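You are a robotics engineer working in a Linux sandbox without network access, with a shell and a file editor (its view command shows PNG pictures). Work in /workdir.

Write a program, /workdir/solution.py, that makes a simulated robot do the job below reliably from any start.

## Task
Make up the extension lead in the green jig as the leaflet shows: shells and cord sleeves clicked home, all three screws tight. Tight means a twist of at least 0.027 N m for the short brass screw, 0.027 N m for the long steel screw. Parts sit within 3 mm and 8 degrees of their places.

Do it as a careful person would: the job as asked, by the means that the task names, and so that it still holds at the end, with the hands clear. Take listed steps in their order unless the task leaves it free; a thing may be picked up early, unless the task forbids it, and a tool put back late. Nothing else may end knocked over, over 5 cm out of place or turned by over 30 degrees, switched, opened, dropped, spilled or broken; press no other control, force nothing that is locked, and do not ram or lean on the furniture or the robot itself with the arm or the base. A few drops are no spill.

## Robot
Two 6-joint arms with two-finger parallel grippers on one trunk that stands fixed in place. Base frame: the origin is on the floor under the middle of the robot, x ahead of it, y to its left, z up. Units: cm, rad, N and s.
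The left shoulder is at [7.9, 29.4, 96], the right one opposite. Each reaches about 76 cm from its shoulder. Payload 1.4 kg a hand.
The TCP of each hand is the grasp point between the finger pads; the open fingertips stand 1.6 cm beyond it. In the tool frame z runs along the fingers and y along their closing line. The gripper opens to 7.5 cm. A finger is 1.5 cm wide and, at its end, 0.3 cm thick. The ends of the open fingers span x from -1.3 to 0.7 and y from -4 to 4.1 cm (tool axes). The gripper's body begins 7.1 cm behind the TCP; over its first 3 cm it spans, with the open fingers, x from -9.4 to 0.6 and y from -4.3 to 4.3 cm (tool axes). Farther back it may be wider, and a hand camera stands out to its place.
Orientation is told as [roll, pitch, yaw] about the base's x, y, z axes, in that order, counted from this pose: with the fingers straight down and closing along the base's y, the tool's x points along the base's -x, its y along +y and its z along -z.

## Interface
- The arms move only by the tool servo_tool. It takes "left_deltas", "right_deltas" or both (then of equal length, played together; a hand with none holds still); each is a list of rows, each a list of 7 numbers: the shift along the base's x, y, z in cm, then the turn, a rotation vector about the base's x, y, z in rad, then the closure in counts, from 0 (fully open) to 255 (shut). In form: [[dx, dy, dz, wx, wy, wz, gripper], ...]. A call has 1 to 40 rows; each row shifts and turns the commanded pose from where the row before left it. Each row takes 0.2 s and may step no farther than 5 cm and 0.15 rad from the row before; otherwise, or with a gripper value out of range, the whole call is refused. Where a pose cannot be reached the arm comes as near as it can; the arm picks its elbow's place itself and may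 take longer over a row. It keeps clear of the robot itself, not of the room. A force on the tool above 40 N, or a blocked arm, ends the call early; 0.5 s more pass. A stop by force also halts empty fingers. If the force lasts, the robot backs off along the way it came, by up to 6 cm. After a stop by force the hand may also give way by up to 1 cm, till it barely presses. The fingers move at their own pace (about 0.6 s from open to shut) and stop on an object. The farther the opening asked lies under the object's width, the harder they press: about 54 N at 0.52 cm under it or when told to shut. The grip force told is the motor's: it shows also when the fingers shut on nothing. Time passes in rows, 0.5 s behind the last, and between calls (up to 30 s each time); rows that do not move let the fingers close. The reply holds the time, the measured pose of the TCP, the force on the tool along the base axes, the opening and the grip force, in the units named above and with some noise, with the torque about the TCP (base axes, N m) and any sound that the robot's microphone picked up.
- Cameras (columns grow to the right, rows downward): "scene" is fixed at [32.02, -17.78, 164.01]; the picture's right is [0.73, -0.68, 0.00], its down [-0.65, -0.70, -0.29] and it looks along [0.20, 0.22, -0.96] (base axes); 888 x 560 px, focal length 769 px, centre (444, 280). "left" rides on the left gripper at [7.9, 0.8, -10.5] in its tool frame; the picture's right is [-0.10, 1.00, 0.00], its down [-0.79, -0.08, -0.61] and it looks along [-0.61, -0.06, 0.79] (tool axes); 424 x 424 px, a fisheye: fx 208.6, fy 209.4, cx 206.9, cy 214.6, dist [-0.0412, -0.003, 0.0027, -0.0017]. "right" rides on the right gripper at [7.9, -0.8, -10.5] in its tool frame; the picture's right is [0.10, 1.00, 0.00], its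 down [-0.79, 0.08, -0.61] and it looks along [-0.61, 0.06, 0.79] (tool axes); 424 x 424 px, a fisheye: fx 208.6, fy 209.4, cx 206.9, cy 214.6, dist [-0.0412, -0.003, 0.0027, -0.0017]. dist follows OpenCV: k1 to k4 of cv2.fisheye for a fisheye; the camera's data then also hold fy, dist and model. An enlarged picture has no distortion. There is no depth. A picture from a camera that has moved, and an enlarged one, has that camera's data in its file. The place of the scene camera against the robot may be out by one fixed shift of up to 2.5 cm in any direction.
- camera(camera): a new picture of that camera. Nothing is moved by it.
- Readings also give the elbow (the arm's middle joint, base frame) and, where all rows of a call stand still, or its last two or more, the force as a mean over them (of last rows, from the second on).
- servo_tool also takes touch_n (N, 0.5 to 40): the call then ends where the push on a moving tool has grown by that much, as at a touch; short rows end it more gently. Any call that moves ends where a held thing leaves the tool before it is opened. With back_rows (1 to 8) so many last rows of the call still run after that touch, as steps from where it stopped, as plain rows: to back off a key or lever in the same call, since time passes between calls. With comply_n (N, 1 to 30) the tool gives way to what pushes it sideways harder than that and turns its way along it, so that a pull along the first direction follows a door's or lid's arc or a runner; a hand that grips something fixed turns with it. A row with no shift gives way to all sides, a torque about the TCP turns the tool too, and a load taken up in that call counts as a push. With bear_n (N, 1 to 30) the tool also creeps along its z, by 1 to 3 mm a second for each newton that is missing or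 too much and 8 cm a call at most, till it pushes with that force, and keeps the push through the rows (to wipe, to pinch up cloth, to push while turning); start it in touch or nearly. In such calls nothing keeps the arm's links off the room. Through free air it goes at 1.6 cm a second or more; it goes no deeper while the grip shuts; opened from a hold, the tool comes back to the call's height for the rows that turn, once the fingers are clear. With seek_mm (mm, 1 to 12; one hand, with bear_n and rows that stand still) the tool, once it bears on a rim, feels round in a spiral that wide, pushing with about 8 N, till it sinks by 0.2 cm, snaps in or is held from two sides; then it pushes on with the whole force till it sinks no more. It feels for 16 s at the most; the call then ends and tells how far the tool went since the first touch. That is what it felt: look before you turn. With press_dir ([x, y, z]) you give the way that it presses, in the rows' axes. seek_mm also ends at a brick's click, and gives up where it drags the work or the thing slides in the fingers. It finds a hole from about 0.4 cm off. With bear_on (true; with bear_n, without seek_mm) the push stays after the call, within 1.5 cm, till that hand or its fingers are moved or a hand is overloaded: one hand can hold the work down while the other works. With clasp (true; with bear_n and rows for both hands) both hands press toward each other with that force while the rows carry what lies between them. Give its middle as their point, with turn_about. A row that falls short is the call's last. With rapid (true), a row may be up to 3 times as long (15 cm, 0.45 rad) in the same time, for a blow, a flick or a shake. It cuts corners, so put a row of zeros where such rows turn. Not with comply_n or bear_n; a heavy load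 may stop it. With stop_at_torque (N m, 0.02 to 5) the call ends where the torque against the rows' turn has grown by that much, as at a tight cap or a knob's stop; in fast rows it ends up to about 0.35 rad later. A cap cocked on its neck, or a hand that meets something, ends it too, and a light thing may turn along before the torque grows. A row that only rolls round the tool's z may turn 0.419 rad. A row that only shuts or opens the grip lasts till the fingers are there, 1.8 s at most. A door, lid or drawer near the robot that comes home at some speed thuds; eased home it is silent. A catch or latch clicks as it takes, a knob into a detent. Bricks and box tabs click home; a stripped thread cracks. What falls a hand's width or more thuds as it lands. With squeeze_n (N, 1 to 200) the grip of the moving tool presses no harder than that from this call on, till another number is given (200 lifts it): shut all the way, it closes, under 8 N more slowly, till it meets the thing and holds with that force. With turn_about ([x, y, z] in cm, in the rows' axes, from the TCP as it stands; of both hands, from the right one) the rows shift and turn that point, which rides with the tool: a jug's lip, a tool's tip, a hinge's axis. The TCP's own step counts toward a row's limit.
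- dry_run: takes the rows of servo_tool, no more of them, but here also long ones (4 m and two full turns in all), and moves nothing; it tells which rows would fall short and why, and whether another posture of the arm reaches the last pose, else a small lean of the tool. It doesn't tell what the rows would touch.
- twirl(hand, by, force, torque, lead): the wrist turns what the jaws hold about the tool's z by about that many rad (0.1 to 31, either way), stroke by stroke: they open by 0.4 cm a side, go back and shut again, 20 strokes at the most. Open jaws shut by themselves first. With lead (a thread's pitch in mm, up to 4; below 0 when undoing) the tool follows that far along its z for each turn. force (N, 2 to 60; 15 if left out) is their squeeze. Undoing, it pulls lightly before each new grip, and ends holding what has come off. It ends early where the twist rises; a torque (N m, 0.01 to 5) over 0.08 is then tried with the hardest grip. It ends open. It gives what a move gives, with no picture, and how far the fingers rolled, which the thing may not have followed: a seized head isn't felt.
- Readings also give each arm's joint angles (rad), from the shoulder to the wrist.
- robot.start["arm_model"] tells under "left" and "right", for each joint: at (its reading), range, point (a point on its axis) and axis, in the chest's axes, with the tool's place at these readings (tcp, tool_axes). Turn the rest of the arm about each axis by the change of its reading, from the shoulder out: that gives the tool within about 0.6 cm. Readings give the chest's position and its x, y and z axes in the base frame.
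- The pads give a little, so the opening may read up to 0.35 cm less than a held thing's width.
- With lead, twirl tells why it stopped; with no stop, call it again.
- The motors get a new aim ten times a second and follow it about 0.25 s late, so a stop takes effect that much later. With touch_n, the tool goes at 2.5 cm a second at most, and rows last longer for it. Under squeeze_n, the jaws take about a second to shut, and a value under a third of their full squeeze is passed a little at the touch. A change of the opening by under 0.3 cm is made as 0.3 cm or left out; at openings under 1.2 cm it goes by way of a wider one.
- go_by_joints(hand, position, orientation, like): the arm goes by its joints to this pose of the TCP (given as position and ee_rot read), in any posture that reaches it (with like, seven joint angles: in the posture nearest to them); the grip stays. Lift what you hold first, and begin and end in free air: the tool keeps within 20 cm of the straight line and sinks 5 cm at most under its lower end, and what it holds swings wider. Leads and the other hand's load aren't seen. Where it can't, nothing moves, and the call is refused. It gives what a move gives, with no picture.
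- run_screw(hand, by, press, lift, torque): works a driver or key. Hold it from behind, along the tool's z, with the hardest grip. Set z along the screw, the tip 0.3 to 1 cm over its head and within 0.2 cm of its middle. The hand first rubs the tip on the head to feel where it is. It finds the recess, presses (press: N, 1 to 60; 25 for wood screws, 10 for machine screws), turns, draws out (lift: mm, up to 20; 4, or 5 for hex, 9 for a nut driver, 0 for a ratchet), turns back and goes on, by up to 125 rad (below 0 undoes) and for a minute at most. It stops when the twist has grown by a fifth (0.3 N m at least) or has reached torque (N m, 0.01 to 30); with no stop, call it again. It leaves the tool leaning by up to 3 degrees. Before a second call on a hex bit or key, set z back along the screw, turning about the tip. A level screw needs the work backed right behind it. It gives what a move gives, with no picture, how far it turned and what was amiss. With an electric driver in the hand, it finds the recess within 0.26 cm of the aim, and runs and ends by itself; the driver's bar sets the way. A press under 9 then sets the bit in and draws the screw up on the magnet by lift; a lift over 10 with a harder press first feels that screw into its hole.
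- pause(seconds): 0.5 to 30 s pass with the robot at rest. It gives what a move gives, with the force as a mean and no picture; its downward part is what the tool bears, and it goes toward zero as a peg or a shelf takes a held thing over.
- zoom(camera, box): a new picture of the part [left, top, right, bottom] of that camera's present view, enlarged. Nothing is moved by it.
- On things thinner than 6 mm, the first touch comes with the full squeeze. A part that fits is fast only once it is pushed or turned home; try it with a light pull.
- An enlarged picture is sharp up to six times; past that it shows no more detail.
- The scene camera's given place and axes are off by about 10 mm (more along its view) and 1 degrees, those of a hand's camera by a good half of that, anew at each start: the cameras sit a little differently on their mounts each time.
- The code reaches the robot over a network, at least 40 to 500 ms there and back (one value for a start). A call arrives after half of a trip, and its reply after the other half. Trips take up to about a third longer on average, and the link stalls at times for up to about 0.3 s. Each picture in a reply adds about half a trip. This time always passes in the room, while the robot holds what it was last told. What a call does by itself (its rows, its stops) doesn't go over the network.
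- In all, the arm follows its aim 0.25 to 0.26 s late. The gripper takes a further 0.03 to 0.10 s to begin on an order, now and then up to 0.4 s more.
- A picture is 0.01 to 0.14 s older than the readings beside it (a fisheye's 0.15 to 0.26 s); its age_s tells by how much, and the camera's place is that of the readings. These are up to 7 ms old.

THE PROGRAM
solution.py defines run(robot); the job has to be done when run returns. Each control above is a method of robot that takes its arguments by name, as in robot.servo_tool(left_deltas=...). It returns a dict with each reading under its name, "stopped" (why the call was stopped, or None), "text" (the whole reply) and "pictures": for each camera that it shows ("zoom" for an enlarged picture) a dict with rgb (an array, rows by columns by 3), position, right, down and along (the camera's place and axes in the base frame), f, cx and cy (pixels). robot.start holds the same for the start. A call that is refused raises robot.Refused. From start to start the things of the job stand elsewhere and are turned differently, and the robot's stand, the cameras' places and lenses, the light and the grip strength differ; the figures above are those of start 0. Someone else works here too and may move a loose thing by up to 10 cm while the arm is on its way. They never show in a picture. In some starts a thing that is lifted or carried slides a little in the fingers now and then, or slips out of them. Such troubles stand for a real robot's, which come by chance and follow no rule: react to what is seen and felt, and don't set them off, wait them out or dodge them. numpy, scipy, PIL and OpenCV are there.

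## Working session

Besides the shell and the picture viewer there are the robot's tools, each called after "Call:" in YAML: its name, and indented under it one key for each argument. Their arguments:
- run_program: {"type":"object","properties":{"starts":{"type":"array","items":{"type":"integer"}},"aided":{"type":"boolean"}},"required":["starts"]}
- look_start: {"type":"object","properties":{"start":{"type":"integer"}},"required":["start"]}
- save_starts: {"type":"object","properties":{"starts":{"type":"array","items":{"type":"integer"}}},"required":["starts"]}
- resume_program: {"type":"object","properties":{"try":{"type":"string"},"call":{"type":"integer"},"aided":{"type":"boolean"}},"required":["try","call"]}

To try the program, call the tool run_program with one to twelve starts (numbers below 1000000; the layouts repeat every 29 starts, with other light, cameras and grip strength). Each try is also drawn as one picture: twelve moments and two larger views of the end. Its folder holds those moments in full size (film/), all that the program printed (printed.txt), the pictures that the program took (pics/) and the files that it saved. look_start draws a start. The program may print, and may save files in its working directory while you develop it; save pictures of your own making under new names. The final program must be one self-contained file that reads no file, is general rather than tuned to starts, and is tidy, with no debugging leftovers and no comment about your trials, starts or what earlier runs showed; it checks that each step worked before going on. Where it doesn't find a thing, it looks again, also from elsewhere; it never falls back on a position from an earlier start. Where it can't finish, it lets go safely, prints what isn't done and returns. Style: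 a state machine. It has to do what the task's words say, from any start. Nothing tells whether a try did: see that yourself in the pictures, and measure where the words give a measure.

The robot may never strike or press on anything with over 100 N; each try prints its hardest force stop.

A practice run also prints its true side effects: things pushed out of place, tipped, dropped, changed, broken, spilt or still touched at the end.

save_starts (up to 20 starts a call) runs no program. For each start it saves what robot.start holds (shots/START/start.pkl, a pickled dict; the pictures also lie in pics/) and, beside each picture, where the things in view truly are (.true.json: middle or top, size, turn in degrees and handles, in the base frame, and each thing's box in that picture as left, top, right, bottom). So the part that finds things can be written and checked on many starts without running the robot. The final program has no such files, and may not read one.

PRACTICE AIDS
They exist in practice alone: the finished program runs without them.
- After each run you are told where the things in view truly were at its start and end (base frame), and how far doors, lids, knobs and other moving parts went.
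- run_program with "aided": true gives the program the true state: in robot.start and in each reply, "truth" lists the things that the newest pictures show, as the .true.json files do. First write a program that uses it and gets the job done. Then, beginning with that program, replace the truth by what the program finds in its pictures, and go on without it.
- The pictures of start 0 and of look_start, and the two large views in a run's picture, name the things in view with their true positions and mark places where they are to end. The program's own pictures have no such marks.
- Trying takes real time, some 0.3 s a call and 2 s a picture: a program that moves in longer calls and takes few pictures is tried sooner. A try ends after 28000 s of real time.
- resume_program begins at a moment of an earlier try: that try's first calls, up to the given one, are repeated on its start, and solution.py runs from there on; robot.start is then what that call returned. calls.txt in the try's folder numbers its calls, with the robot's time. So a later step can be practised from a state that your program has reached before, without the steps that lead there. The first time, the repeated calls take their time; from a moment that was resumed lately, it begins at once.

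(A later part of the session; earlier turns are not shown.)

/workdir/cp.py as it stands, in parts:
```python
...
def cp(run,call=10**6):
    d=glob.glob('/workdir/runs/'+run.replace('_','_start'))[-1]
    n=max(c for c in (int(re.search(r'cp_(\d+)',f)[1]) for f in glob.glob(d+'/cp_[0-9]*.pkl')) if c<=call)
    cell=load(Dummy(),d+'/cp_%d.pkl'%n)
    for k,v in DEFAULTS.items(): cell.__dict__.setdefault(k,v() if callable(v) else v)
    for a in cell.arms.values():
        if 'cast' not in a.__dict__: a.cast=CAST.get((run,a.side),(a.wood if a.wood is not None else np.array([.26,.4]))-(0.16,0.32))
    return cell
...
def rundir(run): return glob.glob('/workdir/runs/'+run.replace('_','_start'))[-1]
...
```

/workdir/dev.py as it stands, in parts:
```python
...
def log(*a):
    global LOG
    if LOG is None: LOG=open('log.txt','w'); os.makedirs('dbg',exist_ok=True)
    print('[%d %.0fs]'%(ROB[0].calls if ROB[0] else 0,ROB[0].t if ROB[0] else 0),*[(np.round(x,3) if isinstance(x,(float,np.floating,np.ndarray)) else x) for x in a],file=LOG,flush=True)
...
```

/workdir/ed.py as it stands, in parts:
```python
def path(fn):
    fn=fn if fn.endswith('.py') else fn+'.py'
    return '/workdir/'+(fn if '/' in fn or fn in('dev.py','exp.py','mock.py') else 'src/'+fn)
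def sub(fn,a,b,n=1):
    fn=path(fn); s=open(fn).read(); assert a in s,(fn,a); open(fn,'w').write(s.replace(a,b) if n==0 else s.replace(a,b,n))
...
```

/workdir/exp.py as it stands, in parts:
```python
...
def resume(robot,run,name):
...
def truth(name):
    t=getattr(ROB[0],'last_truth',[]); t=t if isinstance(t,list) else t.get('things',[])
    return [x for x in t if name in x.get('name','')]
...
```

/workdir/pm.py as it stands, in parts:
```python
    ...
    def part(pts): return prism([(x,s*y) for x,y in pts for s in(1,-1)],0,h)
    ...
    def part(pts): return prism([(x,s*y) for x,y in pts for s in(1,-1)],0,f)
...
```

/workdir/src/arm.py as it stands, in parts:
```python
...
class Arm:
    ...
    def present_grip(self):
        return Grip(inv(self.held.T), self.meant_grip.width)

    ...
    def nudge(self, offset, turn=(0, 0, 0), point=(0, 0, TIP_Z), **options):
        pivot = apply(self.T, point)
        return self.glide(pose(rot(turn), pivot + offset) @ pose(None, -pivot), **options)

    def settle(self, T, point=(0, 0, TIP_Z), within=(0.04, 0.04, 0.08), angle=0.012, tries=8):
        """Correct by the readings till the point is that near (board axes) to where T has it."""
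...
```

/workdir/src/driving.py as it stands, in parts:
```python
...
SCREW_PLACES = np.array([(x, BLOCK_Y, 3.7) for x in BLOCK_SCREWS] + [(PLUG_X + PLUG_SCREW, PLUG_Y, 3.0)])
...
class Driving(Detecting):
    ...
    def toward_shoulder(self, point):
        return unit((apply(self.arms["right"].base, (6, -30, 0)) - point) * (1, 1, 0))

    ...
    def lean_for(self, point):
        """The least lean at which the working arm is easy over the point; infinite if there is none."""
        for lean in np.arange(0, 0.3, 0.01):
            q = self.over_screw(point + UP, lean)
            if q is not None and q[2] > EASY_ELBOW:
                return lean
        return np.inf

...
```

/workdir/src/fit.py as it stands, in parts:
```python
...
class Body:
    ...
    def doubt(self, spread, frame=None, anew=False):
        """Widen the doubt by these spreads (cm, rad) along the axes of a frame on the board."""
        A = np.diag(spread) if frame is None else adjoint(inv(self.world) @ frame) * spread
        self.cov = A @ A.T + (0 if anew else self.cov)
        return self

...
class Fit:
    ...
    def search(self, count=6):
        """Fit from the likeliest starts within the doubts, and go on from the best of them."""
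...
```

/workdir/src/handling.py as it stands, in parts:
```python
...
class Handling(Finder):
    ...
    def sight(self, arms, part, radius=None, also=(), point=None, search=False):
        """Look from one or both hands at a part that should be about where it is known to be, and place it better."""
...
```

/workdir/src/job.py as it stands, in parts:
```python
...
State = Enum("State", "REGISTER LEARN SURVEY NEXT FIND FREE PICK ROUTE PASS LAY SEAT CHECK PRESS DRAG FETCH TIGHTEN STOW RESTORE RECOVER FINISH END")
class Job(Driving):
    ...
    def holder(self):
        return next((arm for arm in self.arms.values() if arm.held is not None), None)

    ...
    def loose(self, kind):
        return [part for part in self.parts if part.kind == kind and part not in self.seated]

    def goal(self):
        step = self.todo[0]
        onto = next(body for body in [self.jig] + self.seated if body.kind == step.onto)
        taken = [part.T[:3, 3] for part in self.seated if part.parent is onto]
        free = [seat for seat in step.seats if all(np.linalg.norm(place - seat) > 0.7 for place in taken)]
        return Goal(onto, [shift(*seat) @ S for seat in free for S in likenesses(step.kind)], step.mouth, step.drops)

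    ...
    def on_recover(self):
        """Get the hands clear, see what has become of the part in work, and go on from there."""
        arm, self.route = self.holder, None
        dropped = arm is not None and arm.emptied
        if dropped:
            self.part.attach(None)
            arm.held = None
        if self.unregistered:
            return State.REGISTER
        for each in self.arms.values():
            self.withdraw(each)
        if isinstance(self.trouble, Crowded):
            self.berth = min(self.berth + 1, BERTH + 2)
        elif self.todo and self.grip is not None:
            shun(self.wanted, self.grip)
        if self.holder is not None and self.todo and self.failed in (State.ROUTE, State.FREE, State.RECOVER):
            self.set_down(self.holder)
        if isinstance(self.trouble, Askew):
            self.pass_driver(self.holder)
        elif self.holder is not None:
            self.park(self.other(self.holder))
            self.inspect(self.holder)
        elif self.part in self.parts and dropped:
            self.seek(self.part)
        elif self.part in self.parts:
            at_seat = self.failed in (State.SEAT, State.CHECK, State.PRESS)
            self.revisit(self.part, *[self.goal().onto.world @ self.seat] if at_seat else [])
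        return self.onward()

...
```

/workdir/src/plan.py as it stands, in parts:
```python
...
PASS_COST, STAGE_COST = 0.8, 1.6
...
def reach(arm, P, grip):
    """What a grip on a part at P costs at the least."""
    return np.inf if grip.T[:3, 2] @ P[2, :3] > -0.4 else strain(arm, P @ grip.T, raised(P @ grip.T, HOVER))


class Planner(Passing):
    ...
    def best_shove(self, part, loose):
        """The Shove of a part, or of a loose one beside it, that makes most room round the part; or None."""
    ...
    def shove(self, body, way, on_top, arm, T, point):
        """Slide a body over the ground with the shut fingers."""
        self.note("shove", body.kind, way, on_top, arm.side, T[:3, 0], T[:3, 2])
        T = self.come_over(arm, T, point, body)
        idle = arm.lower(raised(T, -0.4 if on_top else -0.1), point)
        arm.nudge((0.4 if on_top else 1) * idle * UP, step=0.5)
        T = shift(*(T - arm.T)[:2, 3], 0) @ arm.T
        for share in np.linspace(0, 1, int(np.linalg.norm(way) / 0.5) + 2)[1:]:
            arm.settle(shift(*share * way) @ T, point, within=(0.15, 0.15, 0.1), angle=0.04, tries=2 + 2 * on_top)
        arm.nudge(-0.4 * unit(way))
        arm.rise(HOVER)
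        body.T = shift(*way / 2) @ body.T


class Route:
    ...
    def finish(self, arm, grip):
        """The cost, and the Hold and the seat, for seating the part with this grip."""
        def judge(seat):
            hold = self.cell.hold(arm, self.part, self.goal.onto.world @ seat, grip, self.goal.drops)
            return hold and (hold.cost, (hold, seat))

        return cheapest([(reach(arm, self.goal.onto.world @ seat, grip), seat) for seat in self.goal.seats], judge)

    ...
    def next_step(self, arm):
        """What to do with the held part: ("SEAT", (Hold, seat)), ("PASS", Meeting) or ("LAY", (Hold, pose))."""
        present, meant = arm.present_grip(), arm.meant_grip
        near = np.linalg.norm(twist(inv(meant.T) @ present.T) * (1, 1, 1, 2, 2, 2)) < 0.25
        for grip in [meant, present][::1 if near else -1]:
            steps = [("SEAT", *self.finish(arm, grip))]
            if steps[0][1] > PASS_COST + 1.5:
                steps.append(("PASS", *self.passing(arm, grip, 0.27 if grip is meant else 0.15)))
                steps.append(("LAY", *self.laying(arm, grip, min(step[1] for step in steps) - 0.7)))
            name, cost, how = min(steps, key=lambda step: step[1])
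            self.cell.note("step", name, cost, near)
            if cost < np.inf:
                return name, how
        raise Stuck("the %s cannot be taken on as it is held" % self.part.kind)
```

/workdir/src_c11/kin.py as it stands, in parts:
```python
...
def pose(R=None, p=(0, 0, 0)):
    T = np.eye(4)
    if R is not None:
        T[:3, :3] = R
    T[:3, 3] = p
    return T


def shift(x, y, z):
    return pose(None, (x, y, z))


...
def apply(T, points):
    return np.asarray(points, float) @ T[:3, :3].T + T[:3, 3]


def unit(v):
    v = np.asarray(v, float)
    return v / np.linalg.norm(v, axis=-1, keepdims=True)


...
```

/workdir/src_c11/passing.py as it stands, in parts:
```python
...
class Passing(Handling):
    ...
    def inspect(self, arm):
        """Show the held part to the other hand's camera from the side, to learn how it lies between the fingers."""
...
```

```bash
cd /workdir; grep -vE "look #|examined|spotter|travel" runs/077_start41/log.txt | sed -E 's/ +/ /g; s/real [0-9]+ cpu [0-9]+//' | cut -c1-150 | tail -n +81 | head -75; grep -E "^3(6[0-9]|7[0-9]|8[0-9]) " runs/077_start41/trace.txt | cut -c1-150 | tail -22
```

```text
[754 1592s] step SEAT 1.377 True
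[754 1592s] == SEAT prong 
[754 1592s] PUT right tilt=[-24. 0.] x=[ 0.9 -0. ] open=1.50 cost=1.38 gT=[-0.39 0. 1.69] w=0.40 drop=0.00 [-2.25 0.95 0.55 0. 0. 0. ]
[754 1592s] trouble out of the right arm's reach
[754 1592s] == RECOVER prong 
[761 1614s] == ROUTE prong 
[767 1627s] step SEAT 1.387 True
[767 1627s] == SEAT prong 
[767 1627s] PUT right tilt=[-24. 0.] x=[ 0.9 -0. ] open=1.50 cost=1.39 gT=[-0.39 0. 1.69] w=0.40 drop=0.00 [-2.25 0.95 0.55 0. 0. 0. ]
[767 1627s] trouble out of the right arm's reach
[767 1627s] == RECOVER prong 
[774 1649s] == ROUTE prong 
[780 1662s] step SEAT 1.374 True
[780 1662s] == SEAT prong 
[780 1662s] PUT right tilt=[-24. 0.] x=[ 0.9 -0. ] open=1.50 cost=1.37 gT=[-0.39 0. 1.69] w=0.40 drop=0.00 [-2.25 0.95 0.55 0. 0. 0. ]
[780 1662s] trouble out of the right arm's reach
[780 1662s] == RECOVER prong 
[787 1683s] == ROUTE prong 
[794 1705s] step SEAT 1.418 True
[794 1705s] == SEAT prong 
[794 1705s] PUT right tilt=[-24. 0.] x=[ 0.9 -0. ] open=1.50 cost=1.42 gT=[-0.39 0. 1.69] w=0.40 drop=0.00 [-2.25 0.95 0.55 0. 0. 0. ]
[794 1705s] trouble out of the right arm's reach
[794 1705s] == RECOVER prong 
[801 1727s] == ROUTE prong 
[807 1740s] step SEAT 1.399 True
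[807 1740s] == SEAT prong 
[807 1740s] PUT right tilt=[-24. 0.] x=[ 0.9 -0. ] open=1.50 cost=1.40 gT=[-0.39 0. 1.69] w=0.40 drop=0.00 [-2.25 0.95 0.55 0. 0. 0. ]
[807 1740s] trouble out of the right arm's reach
[807 1740s] == RECOVER prong 
[814 1762s] == ROUTE prong 
[820 1776s] step SEAT 1.403 True
[820 1776s] == SEAT prong 
[820 1776s] PUT right tilt=[-24. 0.] x=[ 0.9 -0. ] open=1.50 cost=1.40 gT=[-0.39 0. 1.69] w=0.40 drop=0.00 [-2.25 0.95 0.55 0. 0. 0. ]
[820 1776s] trouble out of the right arm's reach
[820 1776s] == RECOVER prong 
[827 1798s] == ROUTE prong 
[833 1811s] step SEAT 1.444 True
[833 1811s] == SEAT prong 
[833 1811s] PUT right tilt=[-24. 0.] x=[ 0.9 -0. ] open=1.50 cost=1.44 gT=[-0.39 0. 1.69] w=0.40 drop=0.00 [-2.25 0.95 0.55 0. 0. 0. ]
[833 1811s] trouble out of the right arm's reach
[833 1811s] == RECOVER prong 
[840 1832s] == ROUTE prong 
[846 1845s] step SEAT 1.413 True
[846 1845s] == SEAT prong 
[846 1845s] PUT right tilt=[-24. 0.] x=[ 0.9 -0. ] open=1.50 cost=1.41 gT=[-0.39 0. 1.69] w=0.40 drop=0.00 [-2.25 0.95 0.55 0. 0. 0. ]
[846 1845s] trouble out of the right arm's reach
[846 1845s] == RECOVER prong 
[853 1866s] == ROUTE prong 
[860 1887s] step SEAT 1.442 True
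[860 1887s] == SEAT prong 
[860 1887s] PUT right tilt=[-24. 0.] x=[ 0.9 -0. ] open=1.50 cost=1.44 gT=[-0.39 0. 1.69] w=0.40 drop=0.00 [-2.25 0.95 0.55 0. 0. 0. ]
[860 1887s] trouble out of the right arm's reach
[860 1887s] == RECOVER prong 
[867 1908s] == ROUTE prong 
[873 1922s] step SEAT 1.423 True
[873 1922s] == SEAT prong 
[873 1922s] PUT right tilt=[-24. 0.] x=[ 0.9 -0. ] open=1.50 cost=1.42 gT=[-0.39 0. 1.69] w=0.40 drop=0.00 [-2.25 0.95 0.55 0. 0. 0. ]
[873 1922s] trouble out of the right arm's reach
[873 1922s] == RECOVER prong 
[880 1943s] == ROUTE prong 
[886 1956s] step SEAT 1.411 True
[886 1956s] == SEAT prong 
[886 1956s] PUT right tilt=[-24. 0.] x=[ 0.9 -0. ] open=1.50 cost=1.41 gT=[-0.39 0. 1.69] w=0.40 drop=0.00 [-2.25 0.95 0.55 0. 0. 0. ]
[886 1956s] trouble out of the right arm's reach
[886 1956s] == FINISH prong 
366 r n3  cmd  -0.02   0.06  -0.20 | got   0.11   0.01  -0.25 | lag  -0.00   0.21  -0.18 | F   2.6  -3.2   0.9 | qlag  -0.18   0.48  -0.54  -0.12  -0.
367 r n2  cmd  -0.10   0.06  -0.05 | got  -0.07   0.05   0.02 | lag  -0.04   0.22  -0.25 | F   1.9  -1.2   0.8 | qlag  -0.18   0.56  -0.54  -0.21   0.
368 r n3  cmd  -0.05   0.03  -0.26 | got  -0.04   0.03   0.01 | lag  -0.05   0.22  -0.52 | F   0.7  -1.5   0.8 | qlag  -0.21   0.75  -0.28  -0.76   0.
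369 r n3  cmd  -0.03   0.01  -0.30 | got  -0.05  -0.03  -0.01 | lag  -0.03   0.27  -0.81 | F   0.0  -1.4   2.9 | qlag  -0.27   0.89   0.11  -1.48   0.
370 r n3  cmd  -0.00   0.03  -0.30 | got   0.04   0.03  -0.03 | lag  -0.08   0.27  -1.08 | F   0.1   0.2   5.4 | qlag  -0.25   1.59  -0.56  -1.25   0.
371 r n3  cmd  -0.03   0.02  -0.30 | got  -0.02  -0.00  -0.03 | lag  -0.09   0.29  -1.35 | F   0.8  -3.0   4.5 | qlag  -0.27   1.97  -0.67  -1.53   0.
372 r n3  cmd  -0.02   0.02  -0.30 | got  -0.00   0.01   0.00 | lag  -0.11   0.30  -1.65 | F   1.4  -3.5   6.1 | qlag  -0.26   2.39  -0.76  -1.86   0.
373 r n3  cmd  -0.00  -0.00   0.55 | got  -0.00  -0.00   0.03 | lag  -0.11   0.30  -1.13 | F  -0.4  -1.1   3.7 | qlag  -0.25   1.72  -0.71  -1.28   0.
374 r n2  cmd  -0.03  -0.25  -0.00 | got  -0.04  -0.04  -0.00 | lag  -0.10   0.09  -1.13 | F   0.2  -0.6   4.3 | qlag  -0.10   1.30   0.14  -1.72   0.
375 r n2  cmd   0.00  -0.16  -0.00 | got   0.00  -0.01  -0.00 | lag  -0.10  -0.06  -1.13 | F  -1.2  -1.1   4.9 | qlag   0.01   1.01   0.72  -2.02   0.
376 r n2  cmd   0.00  -0.15  -0.00 | got  -0.03  -0.04  -0.00 | lag  -0.07  -0.16  -1.13 | F  -0.3  -0.5   4.9 | qlag   0.06   1.20   0.41  -1.53   0.
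377 r n2  cmd   0.03  -0.12  -0.00 | got  -0.01   0.02   0.04 | lag  -0.03  -0.31  -1.17 | F  -2.3   2.7   2.6 | qlag   0.12   1.39   0.19  -1.10   0.
378 r n3  cmd   0.04  -0.47  -0.04 | got  -0.07  -0.10  -0.03 | lag   0.07  -0.68  -1.18 | F  -0.8   2.1   3.7 | qlag   0.18   1.29   0.50  -0.67   0.
379 r n3  cmd   0.11  -0.39  -0.01 | got   0.01  -0.04  -0.04 | lag   0.17  -1.03  -1.15 | F  -0.3   0.5   2.3 | qlag   0.23   1.42   0.26   0.29   0.
380 r n3  cmd   0.10  -0.35   0.03 | got   0.00  -0.09   0.02 | lag   0.27  -1.28  -1.14 | F  -0.0   2.3   3.0 | qlag   0.22   1.48   0.21   0.88   1.
381 r n2  cmd   0.09  -0.26   0.01 | got  -0.01  -0.03   0.04 | lag   0.37  -1.51  -1.17 | F  -2.5   3.7   3.4 | qlag   0.22   1.76  -0.16   1.68   1.
382 r n3  cmd  -0.00   0.40   0.00 | got   0.03  -0.01  -0.05 | lag   0.34  -1.10  -1.12 | F   1.3  -2.2   3.3 | qlag  -0.05   1.77  -0.42   1.30   1.
383 r n8  cmd   0.00   0.00   2.70 | got   0.69  -1.01   1.14 | lag  -0.35  -0.09   0.44 | F  -0.4   0.1  -0.9 | qlag  -0.01  -0.40  -0.46   0.61   1.
384 r n6  cmd  -0.41   0.60   1.61 | got  -0.38   0.57   1.70 | lag  -0.37  -0.05   0.35 | F  -0.5   0.7  -0.9 | qlag  -0.01   0.13  -1.21   1.04   1.
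385 r n2  cmd   0.00   0.00   0.00 | got  -0.17  -0.02   0.20 | lag  -0.20  -0.03   0.15 | F   0.3  -0.2  -0.2 | qlag  -0.01   0.05  -0.52   0.38   0.
386 r n12 cmd  -1.83  -2.04  13.06 | got  -2.09  -2.03  13.04 | lag   0.05  -0.04   0.17 | F  -0.2   0.3  -0.2 | qlag   0.00  -0.09  -0.22   0.43  -0.
389 r n2  cmd   0.00   0.00   0.00 | got  -0.01   0.10  -0.01 | lag   0.06  -0.05   0.16 | F   0.4  -0.0  -0.3 | qlag  -0.00  -0.12  -0.16   0.39  -0.
```

```bash
cd /workdir; cat > e1.py <<'EOF'
from ed import *
sub('plan.py','''        arm.nudge((0.4 if on_top else 1) * idle * UP, step=0.5)
        T = shift(*(T - arm.T)[:2, 3], 0) @ arm.T
        for share in np.linspace(0, 1, int(np.linalg.norm(way) / 0.5) + 2)[1:]:
            arm.settle(shift(*share * way) @ T, point, within=(0.15, 0.15, 0.1), angle=0.04, tries=2 + 2 * on_top)
        arm.nudge(-0.4 * unit(way))
''','''        arm.nudge((0.55 if on_top else 1) * idle * UP, step=0.5)
        T = shift(*(T - arm.T)[:2, 3], 0) @ arm.T
        for share in np.linspace(0, 1, int(np.linalg.norm(way) / 0.6) + 2)[1:]:
            arm.settle(shift(*share * way) @ T, point, within=(0.15, 0.15, 0.1), angle=0.04, tries=6 if on_top else 2)
        lag = arm.base[:3, :3] @ (arm.command - arm.read)[:3, 3]
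        arm.nudge(-max(0.4, lag @ unit(way)) * unit(way))
''')
sub('plan.py','''            steps = [("SEAT", *self.finish(arm, grip))]
''','''            cost, how = self.finish(arm, grip)
            steps = [("SEAT", cost + (how is not None and reach(arm, self.goal.onto.world @ how[1], present)), how)]
''')
sub('plan.py','if steps[0][1] > PASS_COST + 1.5:','if steps[0][1] > PASS_COST + 2:')
sub('job.py','''self.todo and self.failed in (State.ROUTE, State.FREE, State.RECOVER):''','''self.todo and (self.failed in (State.ROUTE, State.FREE, State.RECOVER) or self.troubles % 3 == 0):''')
sub('job.py','''            self.inspect(self.holder)
        elif self.part''','''            self.inspect(self.holder)
            if self.todo:
                self.holder.meant_grip = self.holder.present_grip()
        elif self.part''')
EOF
python3 e1.py; cat > t19.py <<'EOF'
from cp import *
for s in range(30,42):
    cs=[int(re.search(r'cp_(\d+)',f)[1]) for f in glob.glob(rundir('071_%d'%s)+'/cp_[0-9]*.pkl')]
    if not cs or max(cs)<100: continue
    cell=cp('071_%d'%s,min(c for c in cs if c>100)); P=apply(cell.jig.world,SCREW_PLACES); d=cell.toward_shoulder(cell.jig.middle)
    print(s,apply(inv(cell.arms['right'].base),(0,0,0)).round(0)[:2],[round(float(max(cell.lean_for(p+k*d) for p in P)),2) for k in (0,2,3,4.5)])
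EOF
./off.sh t19.py; cat > solution.py <<'EOF'
import sys; sys.path.insert(0,'/workdir')
from exp import *
def run(robot):
    c=resume(robot,'071_start41','316'); DUMP[0]=False; part=c.loose('prong')[0]
    for k in range(2):
        log('T',[t['centre'] for t in truth('prong')])
        s=c.best_shove(part,[part])
        if s is None: break
        c.shove(*s); part.doubt((.3,.3,.05,.05,.05,.1),pose(None,part.middle)); c.sight([s.arm],part,search=True); log('T',[t['centre'] for t in truth('prong')],part.middle)
EOF
```

```text
30 [54. -2.] [0.23, 0.17, 0.14, 0.09]
31 [49. -2.] [0.1, 0.04, 0.01, 0.0]
32 [ 44. -17.] [0.0, 0.0, 0.0, 0.0]
33 [ 43. -16.] [0.0, 0.0, 0.0, 0.0]
34 [ 55. -16.] [0.12, 0.05, 0.02, 0.0]
35 [53. -3.] [0.21, 0.15, 0.12, 0.08]
36 [54. -7.] [0.17, 0.11, 0.08, 0.03]
37 [ 44. -11.] [0.0, 0.0, 0.0, 0.0]
38 [53. -2.] [0.22, 0.16, 0.13, 0.08]
39 [48. -2.] [0.07, 0.01, 0.0, 0.0]
40 [ 54. -17.] [0.08, 0.02, 0.0, 0.0]
41 [ 55. -13.] [0.14, 0.08, 0.05, 0.0]
```

Call:
resume_program:
  try: "071_start41"
  call: 316
  aided: true

```text
start 41: the program ran to its end; ended at 795 s after 60 calls; force stops 0; side effects: none; picture: runs/078_start41/film.png
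truly, at the start (base frame, cm): brass prong middle [42.6, -3.2, 72.3], turned 98.0 degrees; brass contact rail middle [46.0, 14.5, 73.5], turned -176.0 degrees; brass prong middle [46.3, -0.5, 73.8], turned 112.0 degrees; brass contact rail middle [47.1, 26.1, 72.5], turned 115.0 degrees; white lower shell middle [60.8, -0.5, 74.0], turned -90.0 degrees; cream lower shell middle [61.0, 8.5, 74.0], turned -90.0 degrees; white upper shell middle [54.6, -0.5, 74.0], turned -90.0 degrees; cream upper shell middle [54.3, 8.5, 73.6], turned -90.0 degrees; white cord sleeve middle [57.0, -26.1, 74.0], turned -90.0 degrees; black cord sleeve middle [51.2, -26.6, 74.0], turned -90.0 degrees; green jig middle [53.8, -12.0, 74.4], turned -90.0 degrees; pliers handle middle [59.7, 59.4, 81.0], turned to 0.0 degrees (shut 0.0, open 36.0); lead work board middle [53.8, -15.0, 74.6], turned -90.0 degrees; steel pliers middle [60.2, 58.2, 80.9], turned -90.0 degrees; extension cord middle [48.2, 48.2, 67.3]; black screwdriver middle [61.6, 67.0, 81.4], turned 95.0 degrees
truly, at the end (base frame, cm): brass prong middle [42.9, -2.8, 72.3], turned 91.0 degrees; brass contact rail middle [46.0, 14.5, 73.5], turned -176.0 degrees; brass prong middle [46.3, -0.7, 73.7], turned 116.0 degrees; brass contact rail middle [47.1, 26.1, 72.5], turned 115.0 degrees; white lower shell middle [57.0, -14.2, 74.9], turned -90.0 degrees; cream lower shell middle [51.2, -12.0, 75.0], turned -90.0 degrees; white upper shell middle [54.6, -0.5, 74.0], turned -90.0 degrees; cream upper shell middle [54.3, 8.5, 73.6], turned -90.0 degrees; white cord sleeve middle [57.0, -26.1, 74.0], turned -90.0 degrees; black cord sleeve middle [51.2, -26.6, 74.0], turned -90.0 degrees; green jig middle [53.8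, -12.0, 74.4], turned -90.0 degrees; lead work board middle [53.8, -15.0, 74.6], turned -90.0 degrees; yellow flat screwdriver middle [60.1, 16.8, 79.7], turned -90.0 degrees; short grey cord middle [53.8, -39.6, 73.3]; orange tester screwdriver middle [68.0, 20.1, 72.6], turned -12.0 degrees; white plug middle [74.7, 10.0, 73.7], turned 85.0 degrees
truly, parts that move: pliers handle turns from 0 (shut) to 36 (open) degrees: 0 at the start, 0 to 0 on the way, 0 at the end
```

```bash
cd /workdir; grep -vE "look #|examined|spotter|travel" runs/078_start41/log.txt | sed -E 's/ +/ /g' | cut -c1-150 | head -20; cut -c1-100 runs/078_start41/trace.txt | sed -n '14,34p'
```

```text
[316 708s] T [[42.6, -3.2, 72.3], [46.3, -0.5, 73.8]]
[316 708s] shove prong [-4.411 -0.59 0. ] False left [-0.969 -0.13 -0.208] [ 0.206 0.028 -0.978]
[350 758s] outbid #5 l 0.68 u2=3 prong:0.41/459(14) | p:-0.01,0.01,0.04,7.6,0.5,-2.0 h:0.03,-0.01,-0.03,0.1,-0.0,-0.1
[350 758s] T [[42.9, -2.8, 72.3], [46.3, -0.7, 73.7]] [ -9.347 -10.98 -0.422]
[350 758s] T [[42.9, -2.8, 72.3], [46.3, -0.7, 73.7]]
[350 758s] shove prong [-0.01 -0.6 0. ] True left [-0.015 -0.913 -0.407] [ 0.007 0.407 -0.914]
[376 795s] T [[42.9, -2.8, 72.3], [46.3, -0.7, 73.7]] [ -9.199 -10.774 -0.8 ]
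332 l n3  cmd  -0.41  -0.22  -0.06 | got  -0.14  -0.10  -0.03 | lag  -0.79  -0.41  -0.43 | F   2.0  
333 l n4  cmd  -0.80  -0.20  -0.04 | got  -0.59  -0.25  -0.10 | lag  -1.00  -0.36  -0.36 | F  -0.6  
334 l n2  cmd  -0.27   0.04   0.03 | got  -0.70  -0.28   0.01 | lag  -0.57  -0.04  -0.34 | F  -0.1  
335 l n2  cmd  -0.15   0.22  -0.00 | got   0.00   0.08   0.04 | lag  -0.72   0.09  -0.38 | F   2.1  
336 l n2  cmd  -0.11   0.11  -0.02 | got  -0.04   0.01  -0.02 | lag  -0.79   0.19  -0.38 | F   2.2  
337 l n4  cmd  -0.61   0.08  -0.01 | got  -0.21   0.11   0.02 | lag  -1.19   0.17  -0.41 | F   1.9  
338 l n3  cmd  -0.43  -0.01  -0.02 | got  -0.38   0.16  -0.02 | lag  -1.24   0.00  -0.42 | F   1.1  
339 l n4  cmd  -0.58  -0.20  -0.02 | got  -0.36   0.03  -0.00 | lag  -1.46  -0.23  -0.44 | F   1.8  
340 l n3  cmd  -0.26  -0.21  -0.01 | got  -0.96  -0.51  -0.11 | lag  -0.76   0.07  -0.33 | F   0.1  
341 l n2  cmd   0.07   0.13   0.05 | got   0.03   0.03   0.05 | lag  -0.71   0.16  -0.34 | F   1.2  
342 l n2  cmd   0.05   0.11   0.01 | got  -0.00   0.01   0.00 | lag  -0.66   0.27  -0.33 | F   1.9  
343 l n3  cmd  -0.43   0.08   0.01 | got  -0.08   0.05   0.04 | lag  -1.01   0.30  -0.37 | F   1.7  
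344 l n3  cmd  -0.35   0.05  -0.02 | got  -0.52   0.29  -0.04 | lag  -0.84   0.06  -0.35 | F   0.3  
345 l n3  cmd  -0.38  -0.26  -0.00 | got  -0.17  -0.00   0.03 | lag  -1.05  -0.19  -0.39 | F   2.0  
346 l n3  cmd  -0.23  -0.24  -0.03 | got  -0.22  -0.07  -0.04 | lag  -1.07  -0.36  -0.38 | F   0.3  
347 l n6  cmd   1.04   0.14  -0.00 | got   0.02  -0.30   0.00 | lag  -0.05   0.08  -0.38 | F  -1.1  
348 l n8  cmd  -0.00   0.00   2.70 | got  -0.09  -0.14   1.76 | lag   0.04   0.23   0.56 | F   1.3  
349 l n4  cmd   0.04   0.07   0.94 | got   0.02   0.03   0.96 | lag   0.05   0.27   0.54 | F   0.1  
351 l n2  cmd   0.00   0.00   0.00 | got  -0.06  -0.03   0.02 | lag   0.03   0.26   0.52 | F   0.0  
352 l n21 cmd   1.68   1.34  -0.46 | got   1.86   1.79   0.60 | lag  -0.15  -0.19  -0.54 | F   0.1  
353 l n4  cmd  -0.17  -0.17  -0.83 | got  -0.20  -0.30  -0.96 | lag  -0.12  -0.06  -0.40 | F  -0.7  
```

```bash
cd /workdir && wc -l src/*.py && cat full.sh rs.sh sum.sh lg.sh
```

```text
   306 src/arm.py
   380 src/cell.py
   274 src/detect.py
   216 src/driving.py
   443 src/fit.py
   108 src/grips.py
    39 src/hand.py
   277 src/handling.py
   308 src/job.py
   138 src/kin.py
   173 src/parts.py
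   130 src/passing.py
   263 src/plan.py
    68 src/search.py
  3123 total
#!/bin/bash
# full.sh [extra python] : solution.py for whole runs with dev hooks
cat > /workdir/solution.py <<X
import sys; sys.path.insert(0,'/workdir')
from exp import *
def run(robot):
    DUMP[0]=False
    $1
    go(Job(Proxy(robot)))
X
#!/bin/bash
# rs.sh run cp [extra python] : solution.py that resumes a checkpoint
cat > /workdir/solution.py <<X
import sys; sys.path.insert(0,'/workdir')
from exp import *
def run(robot):
    cell=resume(robot,'$1','$2')
    $3
    go(cell)
X
#!/bin/bash
# sum.sh run : one block per start
for d in /workdir/runs/$1_*; do
echo "## $(basename $d): $(grep '==' $d/log.txt | tail -1 | cut -c1-80) | $(tail -1 $d/printed.txt | cut -c1-${W:-70})"
grep -E 'trouble|CRASH|thud|crack|Error' $d/log.txt | sed -E 's/ [0-9]+s\]/]/; s/ trouble the//; s/ is not where it was/ lost/' | cut -c1-70 | head -${N:-10} | tr '\n' ';'; echo; done
#!/bin/bash
# lg.sh run [from-call] [to-call] : short view of a log
f=$(ls -d /workdir/runs/*$1* | tail -1)/log.txt
awk -v a=${2:-0} -v b=${3:-999999} '{n=substr($1,2)+0} n>=a && n<=b' $f | grep -E "${P:-==|PICK|PUT|trouble|check|TRUE|SOUND|STOP|shut|taken|put }" | grep -vE '== (CHECK|ROUTE|SEAT|PICK)' | sed -E 's/ +/ /g; s/\[ /[/g; s/ [0-9]+s\]/]/' | cut -c1-${W:-150}
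```

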